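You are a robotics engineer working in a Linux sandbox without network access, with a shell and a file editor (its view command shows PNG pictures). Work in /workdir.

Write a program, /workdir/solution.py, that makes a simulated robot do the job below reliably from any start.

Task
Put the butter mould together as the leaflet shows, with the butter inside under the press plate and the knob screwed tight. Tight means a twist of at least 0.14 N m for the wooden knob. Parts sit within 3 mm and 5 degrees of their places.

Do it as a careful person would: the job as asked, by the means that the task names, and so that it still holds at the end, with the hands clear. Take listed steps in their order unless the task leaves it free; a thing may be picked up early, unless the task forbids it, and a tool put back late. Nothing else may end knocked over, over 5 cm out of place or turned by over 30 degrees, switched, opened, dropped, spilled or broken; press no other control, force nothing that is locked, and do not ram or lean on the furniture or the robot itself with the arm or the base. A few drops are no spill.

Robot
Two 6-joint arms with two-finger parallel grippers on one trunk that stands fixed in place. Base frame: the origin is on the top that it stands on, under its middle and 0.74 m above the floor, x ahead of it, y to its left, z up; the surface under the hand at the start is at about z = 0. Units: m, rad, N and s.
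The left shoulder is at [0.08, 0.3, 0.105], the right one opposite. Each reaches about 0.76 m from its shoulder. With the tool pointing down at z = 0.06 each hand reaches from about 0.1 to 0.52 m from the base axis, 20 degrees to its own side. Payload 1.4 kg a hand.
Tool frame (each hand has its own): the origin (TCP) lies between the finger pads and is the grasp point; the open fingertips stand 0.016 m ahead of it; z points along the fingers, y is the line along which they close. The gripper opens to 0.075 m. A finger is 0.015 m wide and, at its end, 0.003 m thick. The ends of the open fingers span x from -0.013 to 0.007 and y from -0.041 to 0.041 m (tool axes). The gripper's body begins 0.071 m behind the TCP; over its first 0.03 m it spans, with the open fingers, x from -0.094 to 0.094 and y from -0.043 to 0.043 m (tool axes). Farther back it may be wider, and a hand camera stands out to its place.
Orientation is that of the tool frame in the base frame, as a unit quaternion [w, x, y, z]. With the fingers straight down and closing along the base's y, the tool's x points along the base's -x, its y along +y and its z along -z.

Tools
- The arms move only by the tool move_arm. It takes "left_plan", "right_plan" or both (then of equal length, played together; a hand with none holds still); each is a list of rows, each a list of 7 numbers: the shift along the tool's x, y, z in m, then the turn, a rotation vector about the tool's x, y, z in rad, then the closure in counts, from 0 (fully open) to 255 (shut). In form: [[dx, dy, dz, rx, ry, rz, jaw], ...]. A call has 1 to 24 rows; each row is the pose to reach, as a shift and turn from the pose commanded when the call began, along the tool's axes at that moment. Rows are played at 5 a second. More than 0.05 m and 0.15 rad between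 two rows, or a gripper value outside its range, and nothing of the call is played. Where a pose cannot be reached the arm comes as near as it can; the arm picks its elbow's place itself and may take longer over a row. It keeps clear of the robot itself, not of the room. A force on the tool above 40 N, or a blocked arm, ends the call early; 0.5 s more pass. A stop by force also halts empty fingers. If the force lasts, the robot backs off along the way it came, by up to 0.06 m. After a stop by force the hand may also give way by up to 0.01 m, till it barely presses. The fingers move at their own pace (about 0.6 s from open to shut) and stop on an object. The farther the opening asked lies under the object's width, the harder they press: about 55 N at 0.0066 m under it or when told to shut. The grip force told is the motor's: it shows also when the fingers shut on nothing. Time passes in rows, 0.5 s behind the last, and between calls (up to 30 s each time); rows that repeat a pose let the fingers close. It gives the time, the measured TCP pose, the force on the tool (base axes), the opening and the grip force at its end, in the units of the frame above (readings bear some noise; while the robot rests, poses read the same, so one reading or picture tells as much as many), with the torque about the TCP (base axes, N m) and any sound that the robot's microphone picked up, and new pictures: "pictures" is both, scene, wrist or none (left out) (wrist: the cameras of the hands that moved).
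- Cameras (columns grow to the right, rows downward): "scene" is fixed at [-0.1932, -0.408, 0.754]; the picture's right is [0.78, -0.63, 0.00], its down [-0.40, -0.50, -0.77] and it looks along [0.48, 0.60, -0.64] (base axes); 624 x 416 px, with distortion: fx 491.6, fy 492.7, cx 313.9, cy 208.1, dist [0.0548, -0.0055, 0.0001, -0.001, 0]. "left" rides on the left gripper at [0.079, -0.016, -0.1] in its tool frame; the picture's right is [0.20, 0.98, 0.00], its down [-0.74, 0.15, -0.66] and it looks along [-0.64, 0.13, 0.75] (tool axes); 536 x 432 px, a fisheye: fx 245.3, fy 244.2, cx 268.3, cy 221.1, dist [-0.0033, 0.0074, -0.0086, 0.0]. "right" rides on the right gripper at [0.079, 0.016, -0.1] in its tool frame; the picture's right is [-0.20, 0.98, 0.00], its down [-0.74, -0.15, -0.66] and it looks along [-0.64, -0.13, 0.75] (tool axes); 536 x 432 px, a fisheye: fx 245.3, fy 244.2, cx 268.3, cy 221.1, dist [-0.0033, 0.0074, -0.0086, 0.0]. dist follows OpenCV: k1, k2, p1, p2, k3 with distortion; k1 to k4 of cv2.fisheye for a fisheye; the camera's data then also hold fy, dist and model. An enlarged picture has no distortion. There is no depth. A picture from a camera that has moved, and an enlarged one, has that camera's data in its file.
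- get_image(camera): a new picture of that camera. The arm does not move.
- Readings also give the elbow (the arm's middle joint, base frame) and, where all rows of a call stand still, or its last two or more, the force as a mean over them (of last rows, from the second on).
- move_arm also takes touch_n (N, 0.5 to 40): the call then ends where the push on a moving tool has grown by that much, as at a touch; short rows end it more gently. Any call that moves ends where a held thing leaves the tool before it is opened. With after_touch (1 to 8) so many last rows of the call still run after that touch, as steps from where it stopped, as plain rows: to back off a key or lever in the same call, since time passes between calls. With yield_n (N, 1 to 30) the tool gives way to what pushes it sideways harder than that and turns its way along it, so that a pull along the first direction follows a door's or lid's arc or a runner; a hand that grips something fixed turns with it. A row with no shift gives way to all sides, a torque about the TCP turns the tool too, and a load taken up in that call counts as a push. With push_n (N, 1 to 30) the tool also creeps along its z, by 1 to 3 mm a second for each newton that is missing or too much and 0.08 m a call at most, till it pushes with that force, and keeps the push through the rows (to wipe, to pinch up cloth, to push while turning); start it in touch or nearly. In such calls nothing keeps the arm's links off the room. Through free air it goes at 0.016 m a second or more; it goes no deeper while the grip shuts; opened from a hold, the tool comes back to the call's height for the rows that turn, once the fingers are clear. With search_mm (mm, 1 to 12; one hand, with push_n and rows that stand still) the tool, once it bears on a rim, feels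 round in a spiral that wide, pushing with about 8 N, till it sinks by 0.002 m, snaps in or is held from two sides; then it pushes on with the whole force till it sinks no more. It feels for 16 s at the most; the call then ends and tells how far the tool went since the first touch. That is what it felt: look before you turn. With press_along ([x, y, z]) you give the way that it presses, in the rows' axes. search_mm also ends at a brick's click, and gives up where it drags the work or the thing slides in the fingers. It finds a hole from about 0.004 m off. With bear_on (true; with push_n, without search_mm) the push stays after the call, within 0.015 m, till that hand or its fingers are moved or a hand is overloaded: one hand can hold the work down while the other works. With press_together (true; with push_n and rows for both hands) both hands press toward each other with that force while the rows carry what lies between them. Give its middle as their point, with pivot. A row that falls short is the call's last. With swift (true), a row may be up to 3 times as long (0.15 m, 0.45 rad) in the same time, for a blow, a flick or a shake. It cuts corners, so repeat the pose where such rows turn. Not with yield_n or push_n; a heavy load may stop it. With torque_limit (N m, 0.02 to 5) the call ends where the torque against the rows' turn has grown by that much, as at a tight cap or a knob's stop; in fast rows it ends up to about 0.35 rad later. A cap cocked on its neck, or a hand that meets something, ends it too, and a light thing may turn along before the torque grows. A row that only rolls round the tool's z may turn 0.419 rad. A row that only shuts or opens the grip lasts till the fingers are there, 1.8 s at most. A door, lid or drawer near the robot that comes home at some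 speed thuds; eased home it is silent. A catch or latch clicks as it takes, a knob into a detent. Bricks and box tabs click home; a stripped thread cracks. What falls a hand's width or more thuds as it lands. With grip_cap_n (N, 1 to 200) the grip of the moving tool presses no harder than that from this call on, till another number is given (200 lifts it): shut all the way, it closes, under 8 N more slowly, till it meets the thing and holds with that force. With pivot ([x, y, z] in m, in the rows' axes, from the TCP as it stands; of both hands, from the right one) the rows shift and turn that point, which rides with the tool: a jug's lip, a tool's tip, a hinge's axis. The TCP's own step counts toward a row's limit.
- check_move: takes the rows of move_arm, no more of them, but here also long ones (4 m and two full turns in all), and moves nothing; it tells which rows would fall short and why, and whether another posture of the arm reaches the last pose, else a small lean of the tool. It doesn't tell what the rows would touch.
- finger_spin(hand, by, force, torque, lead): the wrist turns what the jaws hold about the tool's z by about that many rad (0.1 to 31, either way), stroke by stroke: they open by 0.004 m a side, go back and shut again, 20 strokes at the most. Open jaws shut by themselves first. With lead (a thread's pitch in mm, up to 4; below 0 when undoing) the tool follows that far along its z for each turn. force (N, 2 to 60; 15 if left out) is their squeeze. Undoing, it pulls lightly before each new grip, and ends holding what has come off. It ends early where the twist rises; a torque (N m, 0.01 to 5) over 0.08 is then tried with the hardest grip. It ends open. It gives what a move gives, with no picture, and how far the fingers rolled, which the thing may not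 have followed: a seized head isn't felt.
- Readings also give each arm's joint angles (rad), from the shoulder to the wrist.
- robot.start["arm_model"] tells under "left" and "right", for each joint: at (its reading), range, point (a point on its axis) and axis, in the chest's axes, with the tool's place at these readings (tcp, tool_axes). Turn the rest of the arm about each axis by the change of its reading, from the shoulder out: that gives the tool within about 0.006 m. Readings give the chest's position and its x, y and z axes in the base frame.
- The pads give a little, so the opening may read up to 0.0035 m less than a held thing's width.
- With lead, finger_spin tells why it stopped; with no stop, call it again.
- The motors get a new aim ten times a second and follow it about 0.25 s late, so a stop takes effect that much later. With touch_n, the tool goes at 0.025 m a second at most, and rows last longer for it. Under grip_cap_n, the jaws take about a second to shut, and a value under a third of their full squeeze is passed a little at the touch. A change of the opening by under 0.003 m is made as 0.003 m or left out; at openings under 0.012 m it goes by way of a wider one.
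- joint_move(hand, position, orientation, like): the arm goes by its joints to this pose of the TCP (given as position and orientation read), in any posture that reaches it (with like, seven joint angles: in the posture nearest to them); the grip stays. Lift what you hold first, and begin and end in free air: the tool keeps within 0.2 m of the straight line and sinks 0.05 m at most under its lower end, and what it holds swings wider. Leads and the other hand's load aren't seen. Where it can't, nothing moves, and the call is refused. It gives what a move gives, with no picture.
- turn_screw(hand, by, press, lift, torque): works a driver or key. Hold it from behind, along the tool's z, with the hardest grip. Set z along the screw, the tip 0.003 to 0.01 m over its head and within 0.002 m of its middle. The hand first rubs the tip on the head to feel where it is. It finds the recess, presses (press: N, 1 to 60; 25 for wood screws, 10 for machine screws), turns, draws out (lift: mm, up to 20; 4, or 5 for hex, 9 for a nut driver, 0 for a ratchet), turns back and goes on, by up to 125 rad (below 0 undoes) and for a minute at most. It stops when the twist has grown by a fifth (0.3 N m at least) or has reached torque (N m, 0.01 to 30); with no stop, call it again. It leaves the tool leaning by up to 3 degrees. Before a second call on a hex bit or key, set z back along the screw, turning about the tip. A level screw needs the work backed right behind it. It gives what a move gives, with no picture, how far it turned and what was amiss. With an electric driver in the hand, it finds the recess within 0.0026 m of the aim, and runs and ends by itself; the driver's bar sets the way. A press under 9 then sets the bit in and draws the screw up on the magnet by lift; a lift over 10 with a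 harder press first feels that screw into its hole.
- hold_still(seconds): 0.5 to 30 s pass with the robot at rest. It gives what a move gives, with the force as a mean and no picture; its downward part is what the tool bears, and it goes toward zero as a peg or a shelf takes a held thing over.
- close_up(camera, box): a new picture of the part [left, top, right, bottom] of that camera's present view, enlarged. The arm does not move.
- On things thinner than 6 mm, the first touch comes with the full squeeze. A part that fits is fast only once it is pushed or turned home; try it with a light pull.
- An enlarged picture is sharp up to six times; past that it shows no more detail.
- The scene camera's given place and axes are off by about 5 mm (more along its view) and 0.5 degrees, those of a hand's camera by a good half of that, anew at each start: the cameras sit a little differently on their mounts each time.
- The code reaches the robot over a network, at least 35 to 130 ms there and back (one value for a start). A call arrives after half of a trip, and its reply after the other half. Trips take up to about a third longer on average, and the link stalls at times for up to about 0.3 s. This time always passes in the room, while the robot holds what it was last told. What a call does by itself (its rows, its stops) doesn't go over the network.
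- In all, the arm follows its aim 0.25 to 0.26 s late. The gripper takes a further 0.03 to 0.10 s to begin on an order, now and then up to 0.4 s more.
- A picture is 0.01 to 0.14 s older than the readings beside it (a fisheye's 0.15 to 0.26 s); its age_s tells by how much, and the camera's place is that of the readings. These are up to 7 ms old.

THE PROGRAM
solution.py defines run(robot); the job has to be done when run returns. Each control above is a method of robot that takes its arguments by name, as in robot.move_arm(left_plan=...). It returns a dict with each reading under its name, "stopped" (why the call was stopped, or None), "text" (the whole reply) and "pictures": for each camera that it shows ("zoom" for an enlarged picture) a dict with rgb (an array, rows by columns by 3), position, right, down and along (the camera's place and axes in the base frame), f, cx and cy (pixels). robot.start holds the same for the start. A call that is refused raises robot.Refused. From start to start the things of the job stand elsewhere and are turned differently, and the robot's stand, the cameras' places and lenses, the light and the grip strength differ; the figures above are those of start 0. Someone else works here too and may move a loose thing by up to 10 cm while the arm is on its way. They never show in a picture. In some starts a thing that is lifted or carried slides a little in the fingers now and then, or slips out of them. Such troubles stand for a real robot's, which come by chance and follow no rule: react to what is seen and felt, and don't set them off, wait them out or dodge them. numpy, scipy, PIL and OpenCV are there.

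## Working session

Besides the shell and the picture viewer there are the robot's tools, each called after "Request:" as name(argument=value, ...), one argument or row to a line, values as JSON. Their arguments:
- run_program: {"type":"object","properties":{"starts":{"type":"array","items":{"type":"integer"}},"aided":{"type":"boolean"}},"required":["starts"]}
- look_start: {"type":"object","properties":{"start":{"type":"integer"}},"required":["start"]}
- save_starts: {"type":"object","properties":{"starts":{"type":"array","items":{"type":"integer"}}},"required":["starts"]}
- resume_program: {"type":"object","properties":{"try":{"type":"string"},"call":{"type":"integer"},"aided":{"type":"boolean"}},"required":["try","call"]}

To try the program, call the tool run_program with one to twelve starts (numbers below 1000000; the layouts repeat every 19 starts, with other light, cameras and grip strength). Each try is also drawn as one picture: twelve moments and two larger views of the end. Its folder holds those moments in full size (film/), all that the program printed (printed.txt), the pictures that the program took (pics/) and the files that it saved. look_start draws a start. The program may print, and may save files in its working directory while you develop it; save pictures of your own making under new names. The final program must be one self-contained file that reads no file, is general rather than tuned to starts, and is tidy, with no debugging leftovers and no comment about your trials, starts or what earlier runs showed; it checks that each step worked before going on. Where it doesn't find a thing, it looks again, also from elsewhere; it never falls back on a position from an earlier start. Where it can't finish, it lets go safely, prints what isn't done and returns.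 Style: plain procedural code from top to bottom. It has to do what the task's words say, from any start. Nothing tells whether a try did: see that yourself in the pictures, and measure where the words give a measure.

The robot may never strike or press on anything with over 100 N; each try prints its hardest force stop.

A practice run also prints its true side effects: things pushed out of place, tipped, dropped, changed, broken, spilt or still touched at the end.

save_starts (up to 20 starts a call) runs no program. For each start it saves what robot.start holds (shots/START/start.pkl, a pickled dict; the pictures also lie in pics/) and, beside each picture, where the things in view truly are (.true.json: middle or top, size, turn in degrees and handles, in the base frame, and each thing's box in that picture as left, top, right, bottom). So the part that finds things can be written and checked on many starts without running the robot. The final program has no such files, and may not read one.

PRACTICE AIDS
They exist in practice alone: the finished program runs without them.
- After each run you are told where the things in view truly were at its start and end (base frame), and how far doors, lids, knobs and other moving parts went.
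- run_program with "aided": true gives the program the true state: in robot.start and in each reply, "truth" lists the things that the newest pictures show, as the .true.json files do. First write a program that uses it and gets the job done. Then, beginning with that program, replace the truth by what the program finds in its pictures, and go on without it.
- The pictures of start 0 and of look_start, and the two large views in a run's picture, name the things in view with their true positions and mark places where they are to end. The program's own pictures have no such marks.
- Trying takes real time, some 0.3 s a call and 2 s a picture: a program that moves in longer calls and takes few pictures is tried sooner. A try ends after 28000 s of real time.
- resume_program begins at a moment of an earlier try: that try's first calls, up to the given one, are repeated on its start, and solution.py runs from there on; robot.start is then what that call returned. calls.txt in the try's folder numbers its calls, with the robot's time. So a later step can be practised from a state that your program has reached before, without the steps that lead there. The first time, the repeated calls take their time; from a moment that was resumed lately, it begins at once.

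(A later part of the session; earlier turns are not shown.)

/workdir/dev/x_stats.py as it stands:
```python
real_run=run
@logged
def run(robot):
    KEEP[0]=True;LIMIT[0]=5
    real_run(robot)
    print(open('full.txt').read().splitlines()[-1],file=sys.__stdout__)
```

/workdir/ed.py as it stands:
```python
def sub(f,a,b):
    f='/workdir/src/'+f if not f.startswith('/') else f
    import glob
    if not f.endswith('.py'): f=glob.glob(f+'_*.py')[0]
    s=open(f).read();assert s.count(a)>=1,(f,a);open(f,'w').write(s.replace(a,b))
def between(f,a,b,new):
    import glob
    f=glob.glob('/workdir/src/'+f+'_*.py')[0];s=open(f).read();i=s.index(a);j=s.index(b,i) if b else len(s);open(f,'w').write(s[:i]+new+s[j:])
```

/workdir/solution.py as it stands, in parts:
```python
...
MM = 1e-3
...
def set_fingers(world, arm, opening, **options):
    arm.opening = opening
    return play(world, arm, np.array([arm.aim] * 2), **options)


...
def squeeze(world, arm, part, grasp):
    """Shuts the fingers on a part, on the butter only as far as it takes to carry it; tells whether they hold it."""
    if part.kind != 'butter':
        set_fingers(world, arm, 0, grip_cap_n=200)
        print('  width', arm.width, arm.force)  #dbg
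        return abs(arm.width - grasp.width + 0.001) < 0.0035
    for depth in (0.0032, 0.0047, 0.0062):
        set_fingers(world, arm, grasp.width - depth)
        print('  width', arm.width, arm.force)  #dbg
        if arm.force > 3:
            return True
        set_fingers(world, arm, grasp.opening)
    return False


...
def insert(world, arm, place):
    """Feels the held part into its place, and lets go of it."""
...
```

```bash
cd /workdir && cat src/c_arm.py src/d_plan.py
```

```text
# ---------------------------------------------------------------- arms
# An arm's joints truly stand at their readings plus fixed offsets, plus what shifts the tool by a
# fixed step, and its camera sits a little off its given mount.  Hand poses are true poses, not readings.

JOINTS = [0, 1, 3, 4, 5, 6]
AXES = (2, 1, 1, 1, 0, 2)
SQUARE = np.array([0, 0, 1, 1, 1, 0]) * np.pi / 2
DOWN = turn(1, np.pi)
OPEN = 0.075


def read_pose(reply, hand):
    w, x, y, z = reply[hand + '_orientation']
    return pose(Rotation.from_quat([x, y, z, w]).as_matrix(), reply[hand + '_position'])


def make_arm(start, hand):
    """An arm's geometry at the joint angles SQUARE, where the tool points down, and its state."""
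    model = start['arm_model'][hand]
    axes, points, at, limits = (np.array(model[key])[JOINTS] for key in ('axis', 'point', 'at', 'range'))
    points += start['chest position']
    T = np.eye(4)
    for k in range(6):
        swing = about(points[k], from_step(np.r_[0, 0, 0, unit(axes[k]) * (SQUARE[k] - at[k])]))
        axes[k], points[k] = T[:3, :3] @ axes[k], moved(T, points[k])
        T = T @ swing
    points[:, 1] = points[0, 1]
    points[4:] = points[5, 0], points[0, 1], points[4, 2]
    tool = read_pose(start, hand)
    given_mount = inv(tool) @ camera_pose(start['pictures'][hand])
    return SimpleNamespace(hand=hand, side=np.sign(points[0, 1]), points=points, limits=limits, tool=T @ tool,
                           signs=np.sign(axes[range(6), AXES]), given_mount=given_mount, mount=given_mount,
                           offsets=np.zeros(6), shift=np.zeros(3), joints=at, width=start[hand + '_width'],
                           force=0.0, aim=tool, opening=OPEN, holds=None, grip=None, barred=np.empty((0, 6)))


def forward(arm, joints):
    """Tool pose(s) at joint angles."""
    T = np.eye(4)
    for k in range(6):
        T = T @ about(arm.points[k], turn(AXES[k], arm.signs[k] * (joints[..., k] - SQUARE[k])))
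    return T @ arm.tool


def backward(arm, T):
    """Joint angles for tool pose(s), elbow up; NaN where out of reach."""
    M = T @ inv(arm.tool)
    wrist = M[..., :3, :3] @ arm.points[5] + M[..., :3, 3] - arm.points[0]
    swing = np.arctan2(wrist[..., 1], wrist[..., 0])
    R = turn(2, -swing) @ M
    pitch = np.arctan2(R[..., 0, 2], R[..., 2, 2])
    tip, roll = np.arcsin(-np.clip(R[..., 1, 2], -1, 1)), np.arctan2(R[..., 1, 0], R[..., 1, 1])
    foot, upper, fore, link = np.diff(arm.points[:5, 2] + 1j * arm.points[:5, 0])
    span = wrist[..., 2] + 1j * np.hypot(wrist[..., 0], wrist[..., 1]) - foot - link * np.exp(1j * pitch)
    cosine = (abs(span) ** 2 - abs(upper) ** 2 - abs(fore) ** 2) / (2 * abs(upper * fore))
    elbow = np.arccos(np.where(abs(cosine) < 1, cosine, np.nan)) - np.angle(fore / upper)
    shoulder = np.angle(span * np.conj(upper + fore * np.exp(1j * elbow)))
    return np.stack([swing, shoulder, elbow, pitch - shoulder - elbow, tip, roll], -1) * arm.signs + SQUARE


def true_joints(arm, joints):
    """The angles at which the joints stand at their readings."""
    nudged = backward(arm, shift(*arm.shift / 100) @ forward(arm, joints))
    return joints + arm.offsets + 100 * (nudged - joints)


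def hand_at(arm, joints):
    """True hand pose(s) at joint readings."""
    return forward(arm, true_joints(arm, joints))


def joints_at(arm, T, rounds=8):
    """Joint readings at true hand pose(s)."""
    joints = rough = backward(arm, shift(*-arm.shift) @ T) - arm.offsets
    for _ in range(rounds):
        joints = np.clip(joints + np.nan_to_num(backward(arm, T) - true_joints(arm, joints)), rough - 0.05, rough + 0.05)
    return joints


def hand_pose(arm):
    return hand_at(arm, arm.joints)


def slack(arm, T):
    """How far (rad) the joints stay from their limits, a straight elbow and barred postures, at hand pose(s)."""
    joints = np.array([backward(arm, T), joints_at(arm, T, 0)])
    room = np.minimum(joints - arm.limits[:, 0], arm.limits[:, 1] - joints).min(-1)
    apart = abs(joints[..., None, :] - arm.barred).max(-1).min(-1, initial=1) - 0.08
    return np.nan_to_num(np.min([room, joints[..., 2] - 0.55, apart], (0, 1)), nan=-1.0)


def crowding(arm, T):
    """How far the shoulder lies within two balls round the hand, where the robot may refuse to go."""
    centres, radii = np.array([(0.082, 0, -0.096), (-0.031, 0, -0.053)]), (0.12, 0.16)
    return (radii - np.linalg.norm(moved(T, centres) - arm.points[0], axis=-1)).max(-1, initial=0)


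# ---------------------------------------------------------------- the parts and their places

# Where the parts belong, in the base's frame and in the leaflet's order.
PLACES = {
    'side': [flat(0, -0.035, 0.012, 0), flat(0, 0.035, 0.012, np.pi)],
    'end': [flat(x, 0, 0.022, np.pi / 2) for x in (-0.066, 0.066)],
    'clamp': [flat(x, 0, 0.052, np.pi / 2) for x in (-0.0854, 0.0854)],
    'butter': [shift(z=0.022)],
    'plate': [shift(z=0.072)],
    'knob': [shift(z=0.092)],
}

# How a part is held to be put in (mm): the width between the fingers, the height of their
# tips over its foot, and how far they rise to be well clear of it.
GRIPS = {'side': (14, 42, 40), 'end': (12, 35, 37), 'clamp': (14, 27, 25), 'butter': (50, 31, 32),
         'plate': (54, 8, 37), 'knob': (32, 10, 40)}

# The blocks by which a part that has fallen over can be taken.
BLOCKS = {
    'side': [(-75, 75, -7, 7, 0, 70)],
    'end': [(-32.5, 32.5, -6, 6, 0, 60)],
    'clamp': [(-42, 42, -7, 7, 25, 40), (-55, -43, -7, 7, 0, 40), (43, 55, -7, 7, 0, 40)],
    'butter': [(-57, 57, -25, 25, 0, 50)],
    'plate': [(-59, 59, -27, 27, 0, 20)],
    'knob': [(-16, 16, -16, 16, 14, 38), (-13, 13, -13, 13, 0, 10)],
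}

# A tight part goes in tilted, with the lower edge that the camera sees first.  It sways while it
# sinks, till that edge finds the gap, slides up to the gap's end and is then laid level.  Each line:
# the rows to get there, that edge's offset along the part and its height over its place (mm), the
# tilt (degrees), how far this edge and the far one sway across, and how far the part sways along (mm).
ENTRIES = {
    'side': ((0, -4, 15, 4, 0, 0, 0), (24, -4, 5, 4, 2.5, 2.5, 0), (6, -3, -1, 4, 2.5, 2.5, 0), (6, 5, -1, 4, 1, 1, 0),
             (18, 5, -3, 0, 1, 2.5, 0), (6, 2, -6, -1, 1, 2, 0), (3, 0, -5, 0, 0, 0, 0)),
    'end': ((0, -2, 65, 8, 0, 0, 0), (24, -2, 56, 8, 2, 2, 0), (6, 2.5, 55, 8, 1, 1, 0), (24, 2.5, 54, 0, 1, 2.5, 0),
            (6, 1.5, 47, 0, 1, 2.5, 0)),
    'clamp': ((0, 4, 36, 7, 0, 0, 0), (5, 4, 16, 7, 0, 0, 0), (5, -2, 16, 7, 0, 0, 0), (6, -2, 15, 0, 0, 0, 0),
              (3, 0, 9, 0, 0, 0, 0), (18, 0, 3, 0, 2, 2, 0), (12, 0, 1, 0, 3.5, 3.5, 0), (6, 0, -4, 0, 2, 3.5, 0),
              (3, 0, -4, 0, 0, 0, 0)),
    'butter': ((0, 0, 66, 0, 0, 0, 0), (12, 0, 52, 0, 1, 1, 0)),
    'plate': ((0, -3, 15, 4, 0, 0, 0), (24, -3, 5, 4, 2.5, 2.5, 0), (6, 4, 4, 4, 1, 1, 0), (24, 3.5, 1, 0, 1, 3, 0),
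              (3, 0, 0, 0, 0, 0, 0)),
    'knob': ((0, 0, 16, 0, 0, 0, 0), (12, 0, 9.5, 0, 1, 1, 1), (12, 0, 7, 0, 2.5, 2.5, 2.5), (3, 0, 4, 0, 0, 0, 0)),
}

# In mm over its place: a part meets its guides at the first height, and has found its way in once it lies lower
# than the second.  It is then lowered to the third and let go, and has to be seen lower than the fourth.
HEIGHTS = {'side': (10, 4, -5, 3.5), 'end': (60, 55.5, -5, 3.5), 'clamp': (27, 3.2, -4, 3.2), 'butter': (60, 58, 34, 10),
           'plate': (10, 6, 0, 4), 'knob': (12, 9.8, 4, 9.8)}


def turns_of(world, kind):
    """The poses, in the base's frame, in which a part fills one of the places that are left."""
    angles = np.arange(0, 2 * np.pi, {'side': 2, 'knob': 0.125}.get(kind, 1) * np.pi)
    return (np.array(world.places[kind])[:, None] @ turn(2, angles)).reshape(-1, 4, 4)


def righted(thing, T):
    """Of the poses in which a thing looks the same as at T, the most upright one."""
    if thing.kind == 'knob':
        return T @ turn(2, np.arctan2(T[2, 1], T[2, 0]))
    corners = thing.shape['corners']
    same = [S for S in about(thing.shape['middle'], QUARTER_TURNS)
            if np.linalg.norm(moved(S, corners)[:, None] - corners, axis=-1).min(1).max() < MM]
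    return max(T @ same, key=lambda T: T[2, 2])


def levelled(thing, T, floor):
    """The pose T set flat on a floor of this height."""
    tilt = np.cross(T[:3, :3] @ T[2, :3].round(), (0, 0, 1))
    T = about(moved(T, thing.shape['middle']), from_step(np.r_[0, 0, 0, tilt])) @ T
    return shift(z=floor - moved(T, thing.shape['corners'])[:, 2].min()) @ T


def look_alikes(thing, T):
    """The pose T, and others in which the thing has nearly the same outline."""
    turns = {'side': [turn(axis, np.pi) for axis in range(3)], 'end': [turn(1, np.pi / 2)], 'knob': [turn(0, np.pi)]}
    return [T] + [T @ about(thing.shape['middle'], S) for S in turns.get(thing.kind, [])]


def entry(part, hand):
    """The part's poses, row by row, on its way into its place (which is the origin)."""
    keys = np.array(ENTRIES[part.kind], float)
    rows = np.arange(keys[:, 0].sum() + 1)
    along, height, tilt = (np.interp(rows, np.cumsum(keys[:, 0]), values) for values in keys.T[1:4])
    sways = np.repeat(keys[:, 4:], np.maximum(keys[:, 0], 1).astype(int), 0).T * MM
    first, far, lengthwise = sways * np.sin((rows + [[0], [0], [1.5]]) * np.pi / 3)
    near = np.sign(hand[0, 0] + 1e-9)
    edge = near * part.shape['corners'][:, 0].max()
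    return (flat(edge + near * along * MM + lengthwise, first, height * MM, (first - far) / (2 * edge))
            @ turn(1, near * tilt * DEG) @ shift(-edge))


def leaning(part, angles):
    """Turns of a part that tip it sideways in the mouth of its guides."""
    return about((0, 0, HEIGHTS[part.kind][0] * MM), turn(0, np.asarray(angles)))


def within_reach(world, arm, place, poses):
    """Poses of the held part against its place, each leaning by as little as the arm's reach allows."""
    angles = np.linspace(-0.2, 0.2, 81)
    leant = leaning(arm.holds, angles)[:, None] @ poses
    room = slack(arm, world.mould.pose @ place @ leant @ inv(arm.grip))
    return leant[np.argmin(abs(angles)[:, None] + 100 * np.maximum(0, 0.025 - room), 0), range(leant.shape[1])]


# ---------------------------------------------------------------- ways through free air

CARRY = 0.105  # hand and load travel this high, over everything on the table
FOOT = joined_boxes([(-45, 45, -45, 45, 0, 150)], 'black')
WRIST = [box_corners((-94, -8, -36, 36, -230, -71)), box_corners((-10, 96, -30, 30, -140, -88))]


def skin(pieces, spacing):
    """Points all over the surfaces of some convex pieces."""
    shares = np.array([(a, b, 24 - a - b) for a in range(25) for b in range(25 - a)]) / 24
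    points = np.vstack([(shares @ piece[ConvexHull(piece).simplices]).reshape(-1, 3) for piece in pieces])
    return np.vstack([points[np.unique((points / spacing).round(), axis=0, return_index=True)[1]], *pieces])


FINGER = skin(hand_shape(0)['pieces'][:1], 0.006)
PALM = skin(hand_shape(0)['pieces'][2:] + WRIST, 0.016)


def hand_points(opening):
    finger = FINGER + (0, opening / 2, 0)
    return np.vstack([finger, finger * (1, -1, 1), PALM])


def whole_hand(opening):
    return with_planes({'pieces': hand_shape(opening)['pieces'] + WRIST})


def standing(world, *but):
    """Shapes and poses of the things whose places are known."""
    return [(t.shape, t.pose) for t in world.things if not t.lost and not any(t is b for b in but)]


def obstacles(world, *but):
    """Shapes and poses of what stands on the table, the robot's own feet included."""
    return standing(world, *but) + [(FOOT, shift(x, y)) for x, y in [(0, 0), *(arm.points[0, :2] for arm in world.arms)]]


def clearance(poses, points, things, table=0.0):
    """The least gap, up to 0.03, that points riding at these poses leave to the things and the table."""
    points = moved(np.array(poses), points).reshape(-1, 3)
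    gap = points[:, 2].min() - table
    for shape, T in things:
        corners = moved(T, shape['corners'])
        near = points[((points > corners.min(0) - 0.03) & (points < corners.max(0) + 0.03)).all(1)]
        if len(near):
            gap = min(gap, gap_to(shape, moved(inv(T), near)).min())
    return min(gap, 0.03)


def straight(A, B, count):
    """Poses from A on to B's position."""
    return flat(*(np.linspace(0, 1, count) * (B - A)[:3, 3:]), 0) @ A


def lifted(arm, T, rise, points=None):
    """The pose T raised, or raised till the points are that high; the tool leans and draws back where it must."""
    out = T[:3, 3] - arm.points[0]
    heading = turn(2, np.arctan2(out[1], out[0]))
    lean, back = (a.ravel() for a in np.meshgrid(np.arange(-0.6, 0.8, 0.04), np.arange(0, 0.16, 0.01)))
    poses = about(T[:3, 3], heading @ turn(1, -lean) @ heading.T) @ T
    if points is not None:
        rise = np.maximum(0, rise - (poses[:, 2, :3] @ points.T + poses[:, 2, 3:]).min(1))
        back = back - max(0, 0.2 - np.hypot(*out[:2]))
    poses[:, :3, 3] -= back[:, None] * heading[:3, 0]
    poses[:, 2, 3] += rise
    room = slack(arm, poses)
    return poses[np.argmin(abs(lean) + 6 * back + 100 * np.maximum(0, 0.04 - room))]


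def between(arm, A, B, step):
    """Poses after A up to B, with the joints turning evenly by at most step."""
    a, b = backward(arm, A), backward(arm, B)
    if np.isnan(b - a).any():
        raise Trouble('the way is out of reach')
    return forward(arm, np.linspace(a, b, int(np.abs(b - a).max() / step) + 2)[1:])


def route(arm, A, B, points):
    """Poses from A to B by way of the carrying height."""
    first, last = (lifted(arm, T, CARRY, points) for T in (A, B))
    stops = [A, first, *(lifted(arm, T, CARRY, points) for T in between(arm, first, last, 0.5)[:-1]), last, B]
    return np.vstack([between(arm, a, b, 0.07) for a, b in zip(stops, stops[1:])])


def station(arm, bearing, radius, height, roll=0.0, lean=0.0):
    """A hand pose round the arm's foot; a positive bearing is toward the arm's own side."""
    return (flat(*arm.points[0, :2], 0, arm.side * bearing) @ shift(radius, 0, height)
            @ turn(1, -lean) @ turn(2, arm.side * roll) @ DOWN)


REST = (0.9, 0.2, 0.155)


# ---------------------------------------------------------------- choosing arm and grasp
# A grasp holds the hand's pose in the part's frame, its pose before it goes in, and the width that it closes on.
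# Its skew turns it against a part that leans awkwardly; the closing fingers then straighten that part.

TIP = 0.016


def pitched(tips, width, clear, pitches):
    """Grasps with the fingertips at a pose whose z points away from the part."""
    poses = tips @ flat(0, 0, 0.007 * abs(np.sin(pitches)), 0) @ turn(1, pitches) @ DOWN @ shift(z=-TIP)
    return [SimpleNamespace(pose=T, hover=shift(*clear * tips[:3, 2]) @ T, width=width, skew=np.eye(4)) for T in poses]


def usual_grasps(part):
    """The ways to hold a part for putting it in."""
    width, height, clear = np.array(GRIPS[part.kind]) * MM
    return [grasp for spin in np.arange(0, 2 * np.pi, np.pi / 8 if part.kind == 'knob' else np.pi)
            for grasp in pitched(flat(0, 0, height, spin), width, clear, np.arange(-0.7, 0.71, 0.1))]


def all_grasps(part):
    """The ways to hold a part from any of its sides."""
    grasps = []
    for block, R in itertools.product(BLOCKS[part.kind], QUARTER_TURNS):
        spans = np.reshape(block, (3, 2)) * MM
        length, width, height = abs(np.ptp(spans, axis=1) @ R[:3, :3])
        depth = min(0.022, height - 0.0025)
        for along in {0, min(0, 0.015 - length / 2) * 0.8, max(0, length / 2 - 0.015) * 0.8} if width < OPEN else ():
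            tips = shift(*spans.mean(1)) @ R @ shift(along, 0, height / 2 - depth)
            grasps += pitched(tips, width, depth + 0.02, np.arange(-0.9, 0.91, 0.15))
    return [grasp for grasp in grasps if gap_to(part.shape, moved(grasp.pose, hand_points(grasp.width))).min() > -MM]


def effort(world, parts, grasps, most_lean=1.0):
    """How awkward it is for each arm, with each grasp, at each of a part's poses; infinite where it can't."""
    parts = np.reshape(parts, (-1, 4, 4))
    poses, hovers = (np.array(each)[:, None] for each in zip(*((g.pose, g.hover) for g in grasps)))
    lean = np.arccos(np.clip(-poses[:, 0, :3, 2] @ parts[:, 2, :3].T, -1, 1))
    costs = np.full((2, *lean.shape), np.inf)
    g, k = np.nonzero(lean < most_lean)
    for arm, cost in zip(world.arms, costs):
        hands = parts[k] @ poses[g, 0]
        room = np.minimum(slack(arm, hands), slack(arm, parts[k] @ hovers[g, 0]))
        awkward = lean[g, k] + 0.03 / np.maximum(room, 0.03) + (60 * crowding(arm, hands)) ** 2
        cost[g, k] = np.where(room > 0.03, awkward, np.inf)
    return costs


def cheapest(costs, fine):
    """The index of the least finite cost that passes a test, or None."""
    for index in zip(*np.unravel_index(np.argsort(costs, axis=None)[:400], costs.shape)):
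        if np.isfinite(costs[index]) and fine(*index):
            return index
    return None


def sweep(T, grasp):
    """The hand's poses on its way to a part at T."""
    return T @ straight(grasp.hover, grasp.pose, 5)


def picks(world, part, grasps, skews):
    """Those grasps that can take the part where it lies, each with its skew and opening, and their costs for each arm."""
    grasps = [SimpleNamespace(**vars(g) | {'skew': g.pose @ turn(0, angle) @ inv(g.pose)}) for g in grasps for angle in skews]
    costs = effort(world, part.pose, [SimpleNamespace(pose=g.skew @ g.pose, hover=g.skew @ g.hover) for g in grasps])[..., 0]
    things = obstacles(world, part) + [(part.shape, part.pose)]
    for g in np.nonzero(np.isfinite(costs).any(0))[0]:
        grasp = grasps[g]
        for room in (0.02, 0.008):
            grasp.opening = min(OPEN, grasp.width + room)
            gap = clearance(sweep(part.pose @ grasp.skew, grasp), hand_points(grasp.opening), things, -0.003)
            if gap > 0.001:
                break
        costs[:, g] += 0.001 / gap + 0.008 / room + RANDOM.uniform(0, 0.3 * world.troubles) if gap > 0.001 else np.inf
    usable = np.isfinite(costs).any(0)
    return list(itertools.compress(grasps, usable)), costs[:, usable]


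def puts(world, part, grasps):
    """What it costs each arm to put the part in with each grasp at each of its places; it leans only if it must."""
    places = world.mould.pose @ turns_of(world, part.kind)
    ways = [entry(part, grasp.pose)[[-1, 0]] @ grasp.pose for grasp in grasps + usual_grasps(part)[:30]]
    for lean in (0, 0.07, 0.14):
        costs = np.minimum(*(effort(world, places, [SimpleNamespace(pose=low @ last, hover=high @ shift(z=0.005) @ first)
                                                    for last, first in ways])
                             for low, high in leaning(part, np.outer((lean, -lean), (0.6, 1)))))
        if np.isfinite(costs).any():
            return 2 * costs[:, :len(grasps)]
    raise Trouble(f'neither hand reaches the place of the {part.kind}')


def free_spots(world, part, lying=np.eye(4)):
    """Poses on the bare table for a part that lies in a certain way, and what it costs to go on from each."""
    hull = ConvexHull(world.extent).equations
    x, y, yaw = RANDOM.uniform((0.14, -0.45, 0), (0.48, 0.55, 2 * np.pi), (4000, 3)).T
    spots = flat(x, y, 0, yaw)[(np.c_[x, y] @ hull[:, :2].T + hull[:, 2]).max(1) < 0] @ lying
    taken = np.ones((400, 800), np.uint8)
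    for shape, T in obstacles(world, part):
        cv2.fillConvexPoly(taken, cv2.convexHull((moved(T, shape['corners'])[:, 1::-1] * 500 + (400, 0)).astype(np.int32)), 0)
    gaps = cv2.distanceTransform(taken, cv2.DIST_L2, 3) / 500
    cells = (moved(spots, part.shape['point'][::8])[..., :2] * 500 + (0, 400)).astype(int)
    gap = gaps[cells[..., 0], cells[..., 1]].min(1)
    roomy = np.nonzero(gap > 0.012)[0][:500]
    spots, grasps = spots[roomy], usual_grasps(part)[:45]
    onward = (effort(world, spots, grasps) + puts(world, part, grasps).min(2, keepdims=True)).min((0, 1))
    return spots, np.minimum(onward, 10 + 10 * abs(spots[:, 1, 3])) + 0.02 / gap[roomy]


def has_room(world, part, T, grasp, opening):
    """Whether the hand can leave a part at T."""
    return clearance(sweep(T, grasp), hand_points(min(OPEN, opening)), obstacles(world, part), -0.002) > 0


def plan_meeting(world, part, grasps, to_pick):
    """The arm and grasp to take a fallen part with, the other hand's grasp, and the pose in the air where they meet."""
    seconds = [grasp for grasp in all_grasps(part) if grasp.pose[2, 2] < -0.72 and (grasp.hover - grasp.pose)[2, 3] > 0.01]
    meetings = np.tile(np.eye(4), (1500, 1, 1))
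    meetings[:, :3, :3] = Rotation.random(1500, RANDOM).as_matrix()
    meetings[:, :3, 3] = RANDOM.uniform((0.24, -0.04, 0.18), (0.38, 0.04, 0.25), (1500, 3))
    meetings = meetings @ shift(*-part.shape['middle'])
    giving, taking = (effort(world, meetings, each, 1.35) ** 2 for each in (grasps, seconds))
    where, costs = np.zeros((2, len(grasps), len(seconds)), int), np.zeros((2, len(grasps), len(seconds)))
    for a, g in np.ndindex(2, len(grasps)):
        both = giving[a, g] + taking[1 - a]
        where[a, g], costs[a, g] = both.argmin(1), both.min(1) + 2 * to_pick[a, g]

    def apart(a, g, s):
        T = meetings[where[a, g, s]]
        seconds[s].opening = min(OPEN, seconds[s].width + 0.02)
        pairs = [(world.arms[a], grasps[g], seconds[s]), (world.arms[1 - a], seconds[s], grasps[g])]
        if any(clearance(sweep(T, own), hand_points(own.opening), [(whole_hand(other.opening), T @ other.pose)]) < 0.008
               for _, own, other in pairs):
            return False
        return all(clearance(route(arm, T @ own.hover, station(arm, *REST), PALM), hand_points(own.opening),
                             [(whole_hand(other.opening), T @ other.pose), (part.shape, T)]) > 0.008
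                   for arm, own, other in pairs)

    index = cheapest(costs, apart)
    if index is None:
        return None
    a, g, s = index
    return SimpleNamespace(arm=world.arms[a], grasp=grasps[g], place=None, second=seconds[s], meeting=meetings[where[index]])


def plan_move(world, part, skews):
    """How to bring a part straight to one of its places, or else upright to a spot from where that can be done."""
    places = turns_of(world, part.kind)
    grasps, to_pick = picks(world, part, usual_grasps(part), skews)
    if grasps:
        goals = world.mould.pose @ shift(z=max(HEIGHTS[part.kind][2], 0) * MM + 0.004) @ places
        index = cheapest(to_pick[..., None] + puts(world, part, grasps),
                         lambda _, g, k: has_room(world, part, goals[k], grasps[g], grasps[g].width + 0.004))
        if index:
            return SimpleNamespace(arm=world.arms[index[0]], grasp=grasps[index[1]], place=places[index[2]], second=None)
    if not grasps or part.pose[2, 2] < 0.9:
        grasps, to_pick = picks(world, part, all_grasps(part), skews)
    if not grasps:
        return None
    spots, onward = free_spots(world, part)
    costs = to_pick[..., None] + effort(world, spots, grasps) + onward
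    costs[:, [clearance([grasp.pose], hand_points(grasp.opening), []) < 0.002 for grasp in grasps]] = np.inf
    index = cheapest(costs, lambda _, g, k: has_room(world, part, spots[k], grasps[g], grasps[g].opening))
    if index:
        return SimpleNamespace(arm=world.arms[index[0]], grasp=grasps[index[1]], place=None, second=None)
    return plan_meeting(world, part, grasps, to_pick)
```

```bash
cd /workdir && cat > /tmp/e1.py <<'EOF'
import sys; sys.path.insert(0,'/workdir')
from ed import *
sub('g','''    for depth in (0.0032, 0.0047, 0.0062):
        set_fingers(world, arm, grasp.width - depth)
        print('  width', arm.width, arm.force)  #dbg
        if arm.force > 3:
''','''    for depth in (0.0028, 0.004, 0.0055):
        # The fingers close in steps of a millimetre, and press most evenly when aimed just short of a step.
        set_fingers(world, arm, arm.width - round(arm.width - grasp.width + depth, 3) + 0.32 * MM)
        print('  width', arm.width, arm.force)  #dbg
        if arm.force > 2.8:
''')
EOF
python3 /tmp/e1.py && python3 build.py dev/x_stats.py && python3 dev/lint.py solution.py | tail -5; cat src/z_debug.py
```

```text
dups ['x', 'run']
unused ['time', 'copy', 'restore', 'begin']
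shadow keep {'rest'}
shadow logged {'run'}
long [1048, 1370, 1457, 1553, 1581, 1664, 1711, 1733, 1909, 1934, 1948, 1960, 1963, 1966]


def overlay(view, items, k=0, scale=1.0):
    pic=view['pictures'][k];im=cv2.resize(pic['rgb'],None,fx=scale,fy=scale,interpolation=cv2.INTER_CUBIC)
    for n,(shape,T) in enumerate(items):
        eye=moved(inv(T),view['camera'][:3,3])-shape['point'];f1=(eye*shape['face1']).sum(1)>0;f2=(eye*shape['face2']).sum(1)>0
        ok=np.where(shape['smooth'],f1!=f2,f1|f2);ok[1::2]&=shape['smooth'][1::2]
        X=moved(T,shape['point']+1e-4*(shape['face1']+shape['face2']))[ok];X=moved(T,shape['point'])[ok][unhidden(view,X,items)]
        X=moved(inv(view['camera']),X);X=X[X[:,2]>.01]
        for u,v in (project(pic,X)+.5)*scale-.5:
            if abs(u)<5000 and abs(v)<5000: cv2.circle(im,(int(u*16),int(v*16)),9,[(0,255,0),(0,255,255),(255,0,255)][n%3],-1,cv2.LINE_AA,4)
    return im


np.set_printoptions(suppress=True,linewidth=200,precision=1)
SHOT=[0]
def snap(view,items,name):
    SHOT[0]+=1
    ims=[cv2.copyMakeBorder(overlay(view,items,k),0,536-p['rgb'].shape[0],0,0,0) for k,p in enumerate(view['pictures'])]
    cv2.imwrite('v%03d_%s.jpg'%(SHOT[0],name),np.hstack(ims)[...,::-1],[1,92])
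def mmdeg(T): return to_step(T)/spread(1,1)
import pickle,sys,time,copy
KEEP=[False]
def bare(view):
    return dict(view,pictures=[{k:v for k,v in p.items() if k not in('tints','light','materials')} for p in view['pictures']])
def keep(name,view,*rest):
    if KEEP[0]: pickle.dump((bare(view),*rest),open('k%03d_%s.pkl'%(SHOT[0]+1,name),'wb'))
class Counted:
    def __init__(s,robot,n=0): s.r=robot;s.n=n;s.truth={};s.alltruth=[];s.last=robot.start
    def __getattr__(s,k):
        f=getattr(s.r,k)
        if not callable(f) or isinstance(f,type): return f
        def g(*a,**kw):
            s.n+=1;r=f(*a,**kw);s.last=r
            if r.get('truth'): s.truth=r['truth'];s.alltruth=(s.alltruth+[r['truth']])[-16:]
            if r.get('stopped') or 'heard' in r['text'].lower() or 'sound' in r['text'].lower(): print('   [call %d %s: %s | %s]'%(s.n,k,r.get('stopped'),[l for l in r['text'].splitlines() if 'heard' in l.lower() or 'sound' in l.lower()]))
            return r
        return g
def checkpoint(world,name,*more,quiet=False):
    r=world.robot;world.robot=None
    for a in world.arms: a.lens={k:v for k,v in a.lens.items() if k not in('tints','light','materials')}
    pickle.dump((r.n,world,*more),open(name+'.pkl','wb'));world.robot=r
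    print('CHECKPOINT',name,r.n,file=sys.stdout if quiet else sys.__stdout__)
def restore(robot,path):
    n,world,*more=pickle.load(open('/workdir/runs/'+path+'.pkl','rb'));world.robot=Counted(robot,n)
    for a in world.arms: a.barred=getattr(a,'barred',np.empty((0,6)))
    return (world,*more)
def true_height(world,part,place):
    P=world.mould.pose@place;z=place[2,3]
    return [('true %.0f'%((t['foot_top_z'][0]-z)*1e3),t.get('tilt')) for t in world.robot.truth if part.kind in t['name'] and 'holder' not in t['name'] and 'dish' not in t['name'] and np.linalg.norm(t['centre'][:2]-P[:2,3])<.025]
def logged(f):
    def run(robot):
        out=sys.stdout;sys.stdout=open('full.txt','w',buffering=1)
        try: f(robot)
        finally: sys.stdout.close();sys.stdout=out
    return run
LIMIT=[4]
def true_near(world,thing,T):
    c=moved(T,thing.shape['middle']);k={'base':'mould base'}.get(thing.kind,thing.kind)
    L=[t for t in world.robot.truth if k in t['name'] and 'holder' not in t['name'] and 'dish' not in t['name']]
    if not L: return None
    t=min(L,key=lambda t:np.linalg.norm(t['centre']-c));return 'err',(c-t['centre'])*1e3,'tilt',t.get('tilt'),'vs %.0f'%np.degrees(np.arccos(np.clip(T[2,2],-1,1)))
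def keep_seek(world,views,thing,area,T):
    SHOT[0]+=1
    ims=[overlay(v,[(thing.shape,T)]) for v in views[:4]];ims+=[cv2.resize(overlay(views[1],[(thing.shape,T)],-1),(536,432))]*(len(ims)<4)
    cv2.imwrite('v%03d_seek_%s.jpg'%(SHOT[0],thing.kind),np.vstack([np.hstack(ims[:2]),np.hstack(ims[2:])])[...,::-1],[1,92])
    r=world.robot;world.robot=None
    pickle.dump((world,[bare(v) for v in views],thing,area,T,getattr(r,'alltruth',None)),open('k%03d_seek.pkl'%SHOT[0],'wb'));world.robot=r
def begin(robot):
    world=make_world(robot);survey(world);take_stock(world);return world
ALL=[]
```

```bash
cd /workdir && cat src/f_survey.py
```

```text
# ---------------------------------------------------------------- the first look round

AREA = (0.07, 0.66, -0.62, 0.72)
HOME = (0.0, 0.34, 0.11)
ERROR_SPREAD = np.r_[np.array([0.8, 0.5, 0.5, 3, 2.5, 2.5]) * DEG, [3 * MM] * 6, [0.35 * DEG] * 3]

# Where each hand stands to look round: bearing, radius, height, roll and lean.
STATIONS = ((0.1, 0.38, 0.16, 0.0, 0.2), (0.3, 0.35, 0.155, 1.2, 0.08), (0.8, 0.38, 0.165, 0.0, 0.2),
            (0.9, 0.21, 0.15, 0.0, 0.0), (0.0, 0.2, 0.15, 0.0, 0.0), (-0.9, 0.22, 0.15, 0.0, 0.0),
            (-0.75, 0.34, 0.15, 0.9, 0.05), (-0.1, 0.35, 0.15, -1.4, 0.06))


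def make_thing(kind, T=None, on=None):
    """A thing on the table; floor is the height of what it lies flat on, None where that isn't known."""
    return SimpleNamespace(kind=kind, shape=SHAPES[kind], pose=shift(0.3) if T is None else T, lost=T is None, on=on,
                           floor=0.01 if on else 0.004 * (kind == 'butter'), checked=False)


def upright_rests(thing):
    """The poses, but for its place, in which a thing may stand at first."""
    return flat(0, 0, thing.floor, np.arange(0, 0.1 if thing.kind == 'knob' else np.pi, 7.5 * DEG))


def look_round(world, stations, thing=None):
    """Views from some stations, given as (arm, hand pose); with an enlarged picture of a thing, if one is given."""
    views = []
    for arm, T in stations:
        rest(world, partner(world, arm))
        follow(world, arm, way_to(arm, T))
        views.append(close_view(world, arm, thing) if thing else look(world, arm))
    return views


def finger_tips(width):
    return np.array([(0.0059, side * (width / 2 + 0.0015), 0.0144) for side in (-1, 1)])


def find_finger_tips(arm, views):
    """Pixels of the open fingers' tips, dark against the brightest that the views show behind them."""
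    bright = np.max([view['pictures'][0]['rgb'].max(2) for view in views], 0).astype(np.float32)
    tips = []
    for u, v in project(views[0]['pictures'][0], moved(inv(arm.mount), finger_tips(OPEN))).round().astype(int):
        patch = cv2.resize(bright[v - 22:v + 26, u - 24:u + 24], None, fx=4, fy=4, interpolation=cv2.INTER_CUBIC)
        dark = patch < (np.percentile(patch, 3) + np.median(patch[:100])) / 2
        labels = cv2.connectedComponents(dark.astype(np.uint8))[1]
        rows, columns = np.nonzero(labels == np.bincount(labels[-1][labels[-1] > 0], minlength=2).argmax())
        tips.append((np.array([columns[rows < rows.min() + 8].mean(), rows.min()]) + 0.5) / 4 + (u - 24.5, v - 22.5))
    return np.array(tips)


def sighting(view, thing, found):
    """What a fit tells of the camera's pose against a thing, and how much that weighs."""
    seen = inv(view['camera']) @ found['pose']
    R, lever = seen[:3, :3].T, inv(seen)[:3, 3]
    carry = np.block([[R, np.cross(lever, R.T).T], [np.zeros((3, 3)), R]])
    doubt = 4 * inv(found['information'] + np.diag(spread(100, 100) ** -2)) + carry * spread(0.5, 0.15) ** 2 @ carry.T
    return SimpleNamespace(arm=view['arm'], joints=view['joints'], thing=thing, back=inv(seen),
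                           weight=inv(np.linalg.cholesky(doubt)))


def adjust(arm, errors):
    """Gives an arm its errors: joint offsets, the hand's shift at the home pose, the camera's step off its mount."""
    home = backward(arm, station(arm, *HOME))
    arm.offsets, arm.mount = errors[:6], arm.given_mount @ from_step(errors[9:])
    arm.shift = errors[6:9] + (forward(arm, home) - forward(arm, home + arm.offsets))[:3, 3]


def calibrate(world, views, sightings):
    """Settles the arms' errors and the sighted things' places together."""
    things = [t for t in world.things if any(s.thing is t for s in sightings)]
    places = np.array([t.pose for t in things]).reshape(-1, 4, 4)

    def misfits(x, tolerance):
        for thing, T in zip(things, places @ flat(x[30::3], x[31::3], 0, x[32::3])):
            thing.pose = T
        parts = [x[30:] / 0.1]
        for arm, errors in zip(world.arms, x[:30].reshape(2, 15)):
            adjust(arm, errors)
            tips = project(arm.lens, moved(inv(arm.mount), finger_tips(OPEN)))
            parts += [errors / ERROR_SPREAD, np.arcsinh(2 * (tips - arm.tips)).ravel()]
            own = [s for s in sightings if s.arm is arm]
            if own:
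                cameras = hand_at(arm, np.array([s.joints for s in own])) @ arm.mount
                off = [s.back for s in own] @ inv(cameras) @ [s.thing.pose for s in own]
                steps = np.c_[off[:, :3, 3], Rotation.from_matrix(off[:, :3, :3]).as_rotvec()]
                miss = np.einsum('nij,nj->ni', [s.weight for s in own], steps)
                size = (miss ** 2).sum(1, keepdims=True) / tolerance ** 2 + 1e-9
                parts.append((miss * np.sqrt(np.log1p(size) / size)).ravel())
        return np.concatenate(parts)

    x = np.zeros(30 + 3 * len(things))
    for tolerance in (30, 10, 3):
        x = least_squares(misfits, x, args=(tolerance,), x_scale=0.01, max_nfev=15).x
    misfits(x, tolerance)
    for view in views:
        posed(view)


def first_sightings(world, views, thing):
    """Finds a thing in each view on its own, as the arms are not calibrated yet, and keeps what agrees."""
    hits = []
    for view in views:
        y = view['camera'][1, 3]
        area = (AREA[0], 0.58, max(AREA[2], y - 0.36), min(AREA[3], y + 0.36))
        for score, T in find([view], thing.shape, upright_rests(thing), area, standing(world), 1, spread(4, 2.5)):
            if score > 0.3:
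                found = fit(view, thing.shape, T, spread(10, 3.5))
                if found['match'] > 0.5:
                    hits.append((score * found['match'], view, found))
    if not hits:
        return []
    places = np.array([found['pose'][:2, 3] for _, _, found in hits])
    agree = np.linalg.norm(places[:, None] - places, axis=-1) < 0.05
    scores = np.array([hit[0] for hit in hits])
    best = (agree @ scores + scores).argmax()
    yaw = yaw_of(hits[best][2]['pose'])
    thing.pose, thing.lost = flat(*places[agree[best]].mean(0), thing.floor, yaw), False
    sightings = []
    for _, view, found in itertools.compress(hits, agree[best]):
        if np.cos(yaw_of(found['pose']) - yaw) < 0:
            found = fit(view, thing.shape, found['pose'] @ turn(2, np.pi), spread(10, 3.5), widely=False)
        if found['match'] > 0.5:
            sightings.append(sighting(view, thing, found))
    return sightings


def all_sightings(world, views, thing, T):
    """Fits a thing near T in every view that shows it well."""
    fits = [(view, fit(view, thing.shape, T, spread(4, 1.2), standing(world, thing))) for view in views]
    return [sighting(view, thing, found) for view, found in fits if found['match'] > 0.5 and found['count'] > 25]


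def survey(world):
    """Looks round with both hands, calibrates the arms and finds the things."""
    views = []
    for arm in world.arms:
        own = look_round(world, [(arm, station(arm, *where)) for where in STATIONS])
        rest(world, arm)
        arm.lens, arm.table, arm.tips = own[0]['pictures'][0], table_tint(own), find_finger_tips(arm, own)
        views += own
    kinds = ['base', 'sides', 'ends', 'butter', 'knob', 'plate']
    world.things = [make_thing(kind) for kind in kinds]
    calibrate(world, views, [s for thing in world.things for s in first_sightings(world, views, thing)])
    world.things = [make_thing(kind) for kind in kinds + ['clamp', 'clamp']]
    sightings = []
    for thing in world.things:
        jitter = spread((4, 4, 0), (0, 0, 3))
        for score, T in find(views, thing.shape, upright_rests(thing), AREA, standing(world), 2, jitter):
            own = all_sightings(world, views, thing, T) if score > 0.2 and thing.lost else []
            if own:
                thing.pose, thing.lost = T, False
                sightings += own
    calibrate(world, views, sightings)
    pickle.dump([bare(v) for v in views], open('survey.pkl', 'wb')) if KEEP[0] else 0  #dbg


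def take_stock(world):
    """Notes the mould, the boards in their holders, the butter's dish, and how far the free table surely reaches."""
    world.mould = world.things[0]
    world.extent = [t.pose[:2, 3] for t in world.things] + [arm.points[0, :2] for arm in world.arms]
    for thing in list(world.things):
        if thing.kind in ('sides', 'ends'):
            board = thing.kind[:-1]
            thing.kind, thing.shape = board + ' holder', SHAPES[board + ' holder']
            world.things += [make_thing(board) if thing.lost else make_thing(board, thing.pose @ slot, thing)
                             for slot in IN_HOLDER]
        if thing.kind == 'butter' and not thing.lost:
            world.things.append(make_thing('dish', shift(z=-thing.floor) @ thing.pose))


# ---------------------------------------------------------------- keeping track of things

def lose(thing):
    thing.lost = True
    return Trouble(f'the {thing.kind} is not where it was')


def relocate(world, thing, T):
    """Gives a thing a new pose; what stands on it goes along."""
    for other in world.things:
        if other.on is thing:
            relocate(world, other, T @ inv(thing.pose) @ other.pose)
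    for arm in world.arms:
        if arm.holds is thing:
            arm.grip = inv(hand_pose(arm)) @ T
    thing.pose = T


SEEN = 0.2  # a thing that is there has at least this share of its edges borne out


def fit_resting(world, view, thing, T):
    """Fits a thing that lies about at T."""
    upward = abs(T[2, :3]) > 0.7
    if thing.floor is None:
        return fit(view, thing.shape, T, spread(np.where(upward, 0.3, 3), 2), standing(world, thing))
    doubt = spread(np.where(upward, 1.5, 3), np.where(upward, 1.3, 0.5))
    return fit(view, thing.shape, levelled(thing, T, thing.floor), doubt, standing(world, thing))


def refit(world, view, thing):
    """Corrects a thing's pose from a view; tells whether it is still there."""
    found = fit_resting(world, view, thing, thing.pose)
    if thing is not world.mould:  #dbg
        print('  refit', thing.kind, '%.2f %.2f' % (found['match'], weakest(found)), found['count'], mmdeg(inv(thing.pose) @ found['pose']))  #dbg
        keep('refit', view, thing.kind, thing.pose, thing.floor, standing(world, thing), world.robot.truth)  #dbg
        snap(view, [(thing.shape, found['pose'])], 'refit_' + thing.kind[:5])  #dbg
    else:  #dbg
        print(' mould %.2f %.2f' % (found['match'], weakest(found)), end='')  #dbg
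    if found['match'] > SEEN:
        relocate(world, thing, found['pose'])
    return found['match'] > SEEN


def check_ends(world, view, thing):
    """Corrects the pose of a thing that has been pushed along itself, so that most of its edges still fit."""
    whole = dict(view, pictures=view['pictures'][:1])
    along = thing.pose[:3, 0] * (1, 1, 0)
    fits = [fit_resting(world, whole, thing, shift(*step * along) @ thing.pose) for step in (0, -0.02, 0.02, -0.04, 0.04)]
    best = np.argmax([weakest(found) + 0.1 * (k == 0) for k, found in enumerate(fits)])
    if best:
        print('NUDGED', thing.kind, ['%.2f' % weakest(f) for f in fits])  #dbg
        relocate(world, thing, fits[best]['pose'])


def turned_otherwise(world, view, part):
    """Tells a part's pose from those that look nearly alike; true if it was mistaken."""
    poses = [T for T in look_alikes(part, part.pose) if not part.on or T[2, 2] > 0.9] or [part.pose]
    fits = [fit_resting(world, view, part, T) for T in poses]
    best = np.argmax([evidence(found) + 4 * (k == 0) for k, found in enumerate(fits)])
    print('  alike', ['%.0f' % evidence(f) for f in fits])  #dbg
    if best:
        relocate(world, part, righted(part, fits[best]['pose']))
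    part.checked = True
    return best > 0


def fit_in_all(world, views, thing, T):
    """Fits a thing near T to several views together; gives the pose and how well they bear it out."""
    others = standing(world, thing)
    for doubt in (spread(5, 4), spread(2.5, 1.5)):
        fits = [found for view in views if (found := fit(view, thing.shape, T, doubt, others))['count'] > 20]
        weights = [found['match'] ** 4 * inv(4 * inv(found['information'] + np.diag(doubt ** -2)) + np.diag(spread(1, 0.3) ** 2))
                   for found in fits]
        if not fits:
            return SimpleNamespace(pose=T, match=0.0, score=0.0, evidence=0.0)
        pull = sum(weight @ to_step(inv(T) @ found['pose']) for weight, found in zip(weights, fits))
        T = T @ from_step(np.linalg.solve(sum(weights) + 1e-3 * np.eye(6), pull))
    match = sum(found['match'] * found['count'] for found in fits) / (40 + sum(found['count'] for found in fits))
    sunk = max(0, -0.003 - clearance([T], thing.shape['point'][::3], others))
    score = (match + weakest(*fits)) / 2 - 20 * sunk
    return SimpleNamespace(pose=T, match=match, score=score, evidence=sum(map(evidence, fits)))


def any_rests(thing):
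    """Poses, but for its place, in which a fallen thing may lie: flat on the table, or aslant on something."""
    count = 3000
    aslant = RANDOM.random(count) < 0.6
    poses = flat(0, 0, 0, RANDOM.uniform(0, 2 * np.pi, count)) @ turn(0, aslant * RANDOM.normal(0, 0.4, count))
    poses = poses @ turn(2, RANDOM.uniform(0, 2 * np.pi, count)) @ RANDOM.choice(QUARTER_TURNS, count)
    poses = poses @ shift(*-thing.shape['middle'])
    floors = aslant * RANDOM.choice([0, 0, 0, 0.012, 0.024, 0.04, 0.06, 0.08], count)
    poses[:, 2, 3] += floors - moved(poses, thing.shape['corners'])[..., 2].min(1)
    return poses


def search(world, views, thing, area):
    """The pose of a thing that the views bear out best."""
    if thing is world.mould:
        rests, jitter = turn(2, np.arange(0, 2 * np.pi, 7.5 * DEG)), spread((4, 4, 0), (0, 0, 3))
    else:
        rests, jitter = any_rests(thing), spread(5, 6)
    others = standing(world, thing)
    same_colour = [(shape, T) for shape, T in others if shape['colour'][0] == thing.shape['colour'][0]]
    poses = [T for masks in (others, same_colour) for _, T in find(views, thing.shape, rests, area, masks, 12, jitter)[:5]]
    if thing.kind in PLACES and not world.mould.lost:
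        poses += [world.mould.pose @ place for place in world.places[thing.kind]]
    fits = [fit_in_all(world, views, thing, T) for T in poses + [thing.pose]]
    print('  search', ['%.2f' % f.score for f in fits])  #dbg
    steps = [way * step for step in np.arange(0.02, 0.45 * np.ptp(thing.shape['corners'][:, 0]), 0.02) for way in (1, -1)]
    fits += [fit_in_all(world, views, thing, found.pose @ shift(step))
             for found in sorted(fits, key=lambda found: -found.match)[:3] for step in steps]
    best = max(fits, key=lambda found: found.score)
    size = np.linalg.norm(thing.shape['corners'] - thing.shape['middle'], axis=1).max()
    for reach in np.linspace(0.025, 0.004, 16 if best.score > 0.45 else 40):
        step = from_step(RANDOM.normal(size=6) * np.repeat([0.003, reach / size], 3))
        tried = RANDOM.choice(look_alikes(thing, best.pose)) @ about(thing.shape['middle'], step)
        best = max(best, fit_in_all(world, views, thing, tried), key=lambda found: found.score)
    alikes = [fit_in_all(world, views, thing, T) for T in look_alikes(thing, best.pose)]
    ALL[:] = fits + alikes  #dbg
    best = max([found for found in alikes if found.score > best.score - 0.1] or [best], key=lambda found: found.evidence)
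    print('SEEK', thing.kind, len(views), '%.2f (%.2f)' % (best.score, best.match), best.pose[:3, 3] * 1e3, best.pose[2, :3], true_near(world, thing, best.pose))  #dbg
    keep_seek(world, views, thing, area, best.pose)  #dbg
    return best


def stations_near(world, thing):
    """Three stations with a near and clear view of a thing's place, each with the hand rolled another way."""
    points = moved(thing.pose, thing.shape['middle']) + box_corners((-20, 20, -20, 20, 0, 10))
    hand, stations = hand_shape(OPEN), []
    for roll in (-1.3, 0, 1.3):
        options = []
        for arm, bearing, radius in itertools.product(world.arms, np.arange(-1, 1.2, 0.1), np.arange(0.2, 0.385, 0.03)):
            T = station(arm, bearing, radius, 0.15, roll, max(0, 3 * (radius - 0.3)))
            seen = moved(inv(T @ arm.mount), points)
            clear = in_picture(arm.lens, project(arm.lens, seen), 40) & ~hidden_by(hand, moved(inv(T), points), arm.mount[:3, 3])
            if slack(arm, T) > 0.03:
                options.append(((clear / np.linalg.norm(seen, axis=1)).sum() * RANDOM.uniform(0.8, 1), arm, T))
        stations.append(max(options, key=lambda option: option[0])[1:])
    return sorted(stations, key=lambda pair: pair[0].hand)


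def search_near(world, thing, radius):
    """Looks for a thing within a radius of the place that it is thought to have."""
    x, y = thing.pose[:2, 3]
    views = look_round(world, stations_near(world, thing), thing if radius < 0.1 else None)
    return search(world, views, thing, (x - radius, x + radius, y - radius, y + radius))


def seek(world, thing):
    """Finds a lost thing: first near its last place, then all over the table; each find gets a closer look."""
    for attempt in range(3):
        if attempt:
            turned_by = (attempt - 1) * np.array([0.25, -0.03, 0, -0.4, 0])
            stations = [(arm, station(arm, *(where + turned_by))) for arm in world.arms for where in STATIONS]
            thing.pose = search(world, look_round(world, stations), thing, AREA).pose
        else:
            thing.pose = search_near(world, thing, 0.2).pose
        found = search_near(world, thing, 0.06)
        T = found.pose
        if found.score > 0.38:
            lies_flat = abs(T[2, :3]).max() > 0.995 and moved(T, thing.shape['corners'])[:, 2].min() < 0.004
            thing.floor, thing.on, thing.lost, thing.checked = 0.0 if lies_flat else None, None, False, False
            T = levelled(thing, T, 0) if lies_flat else T
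            thing.pose = T if thing is world.mould else righted(thing, T)
            return
    raise Trouble(f'the {thing.kind} is nowhere to be seen')
```

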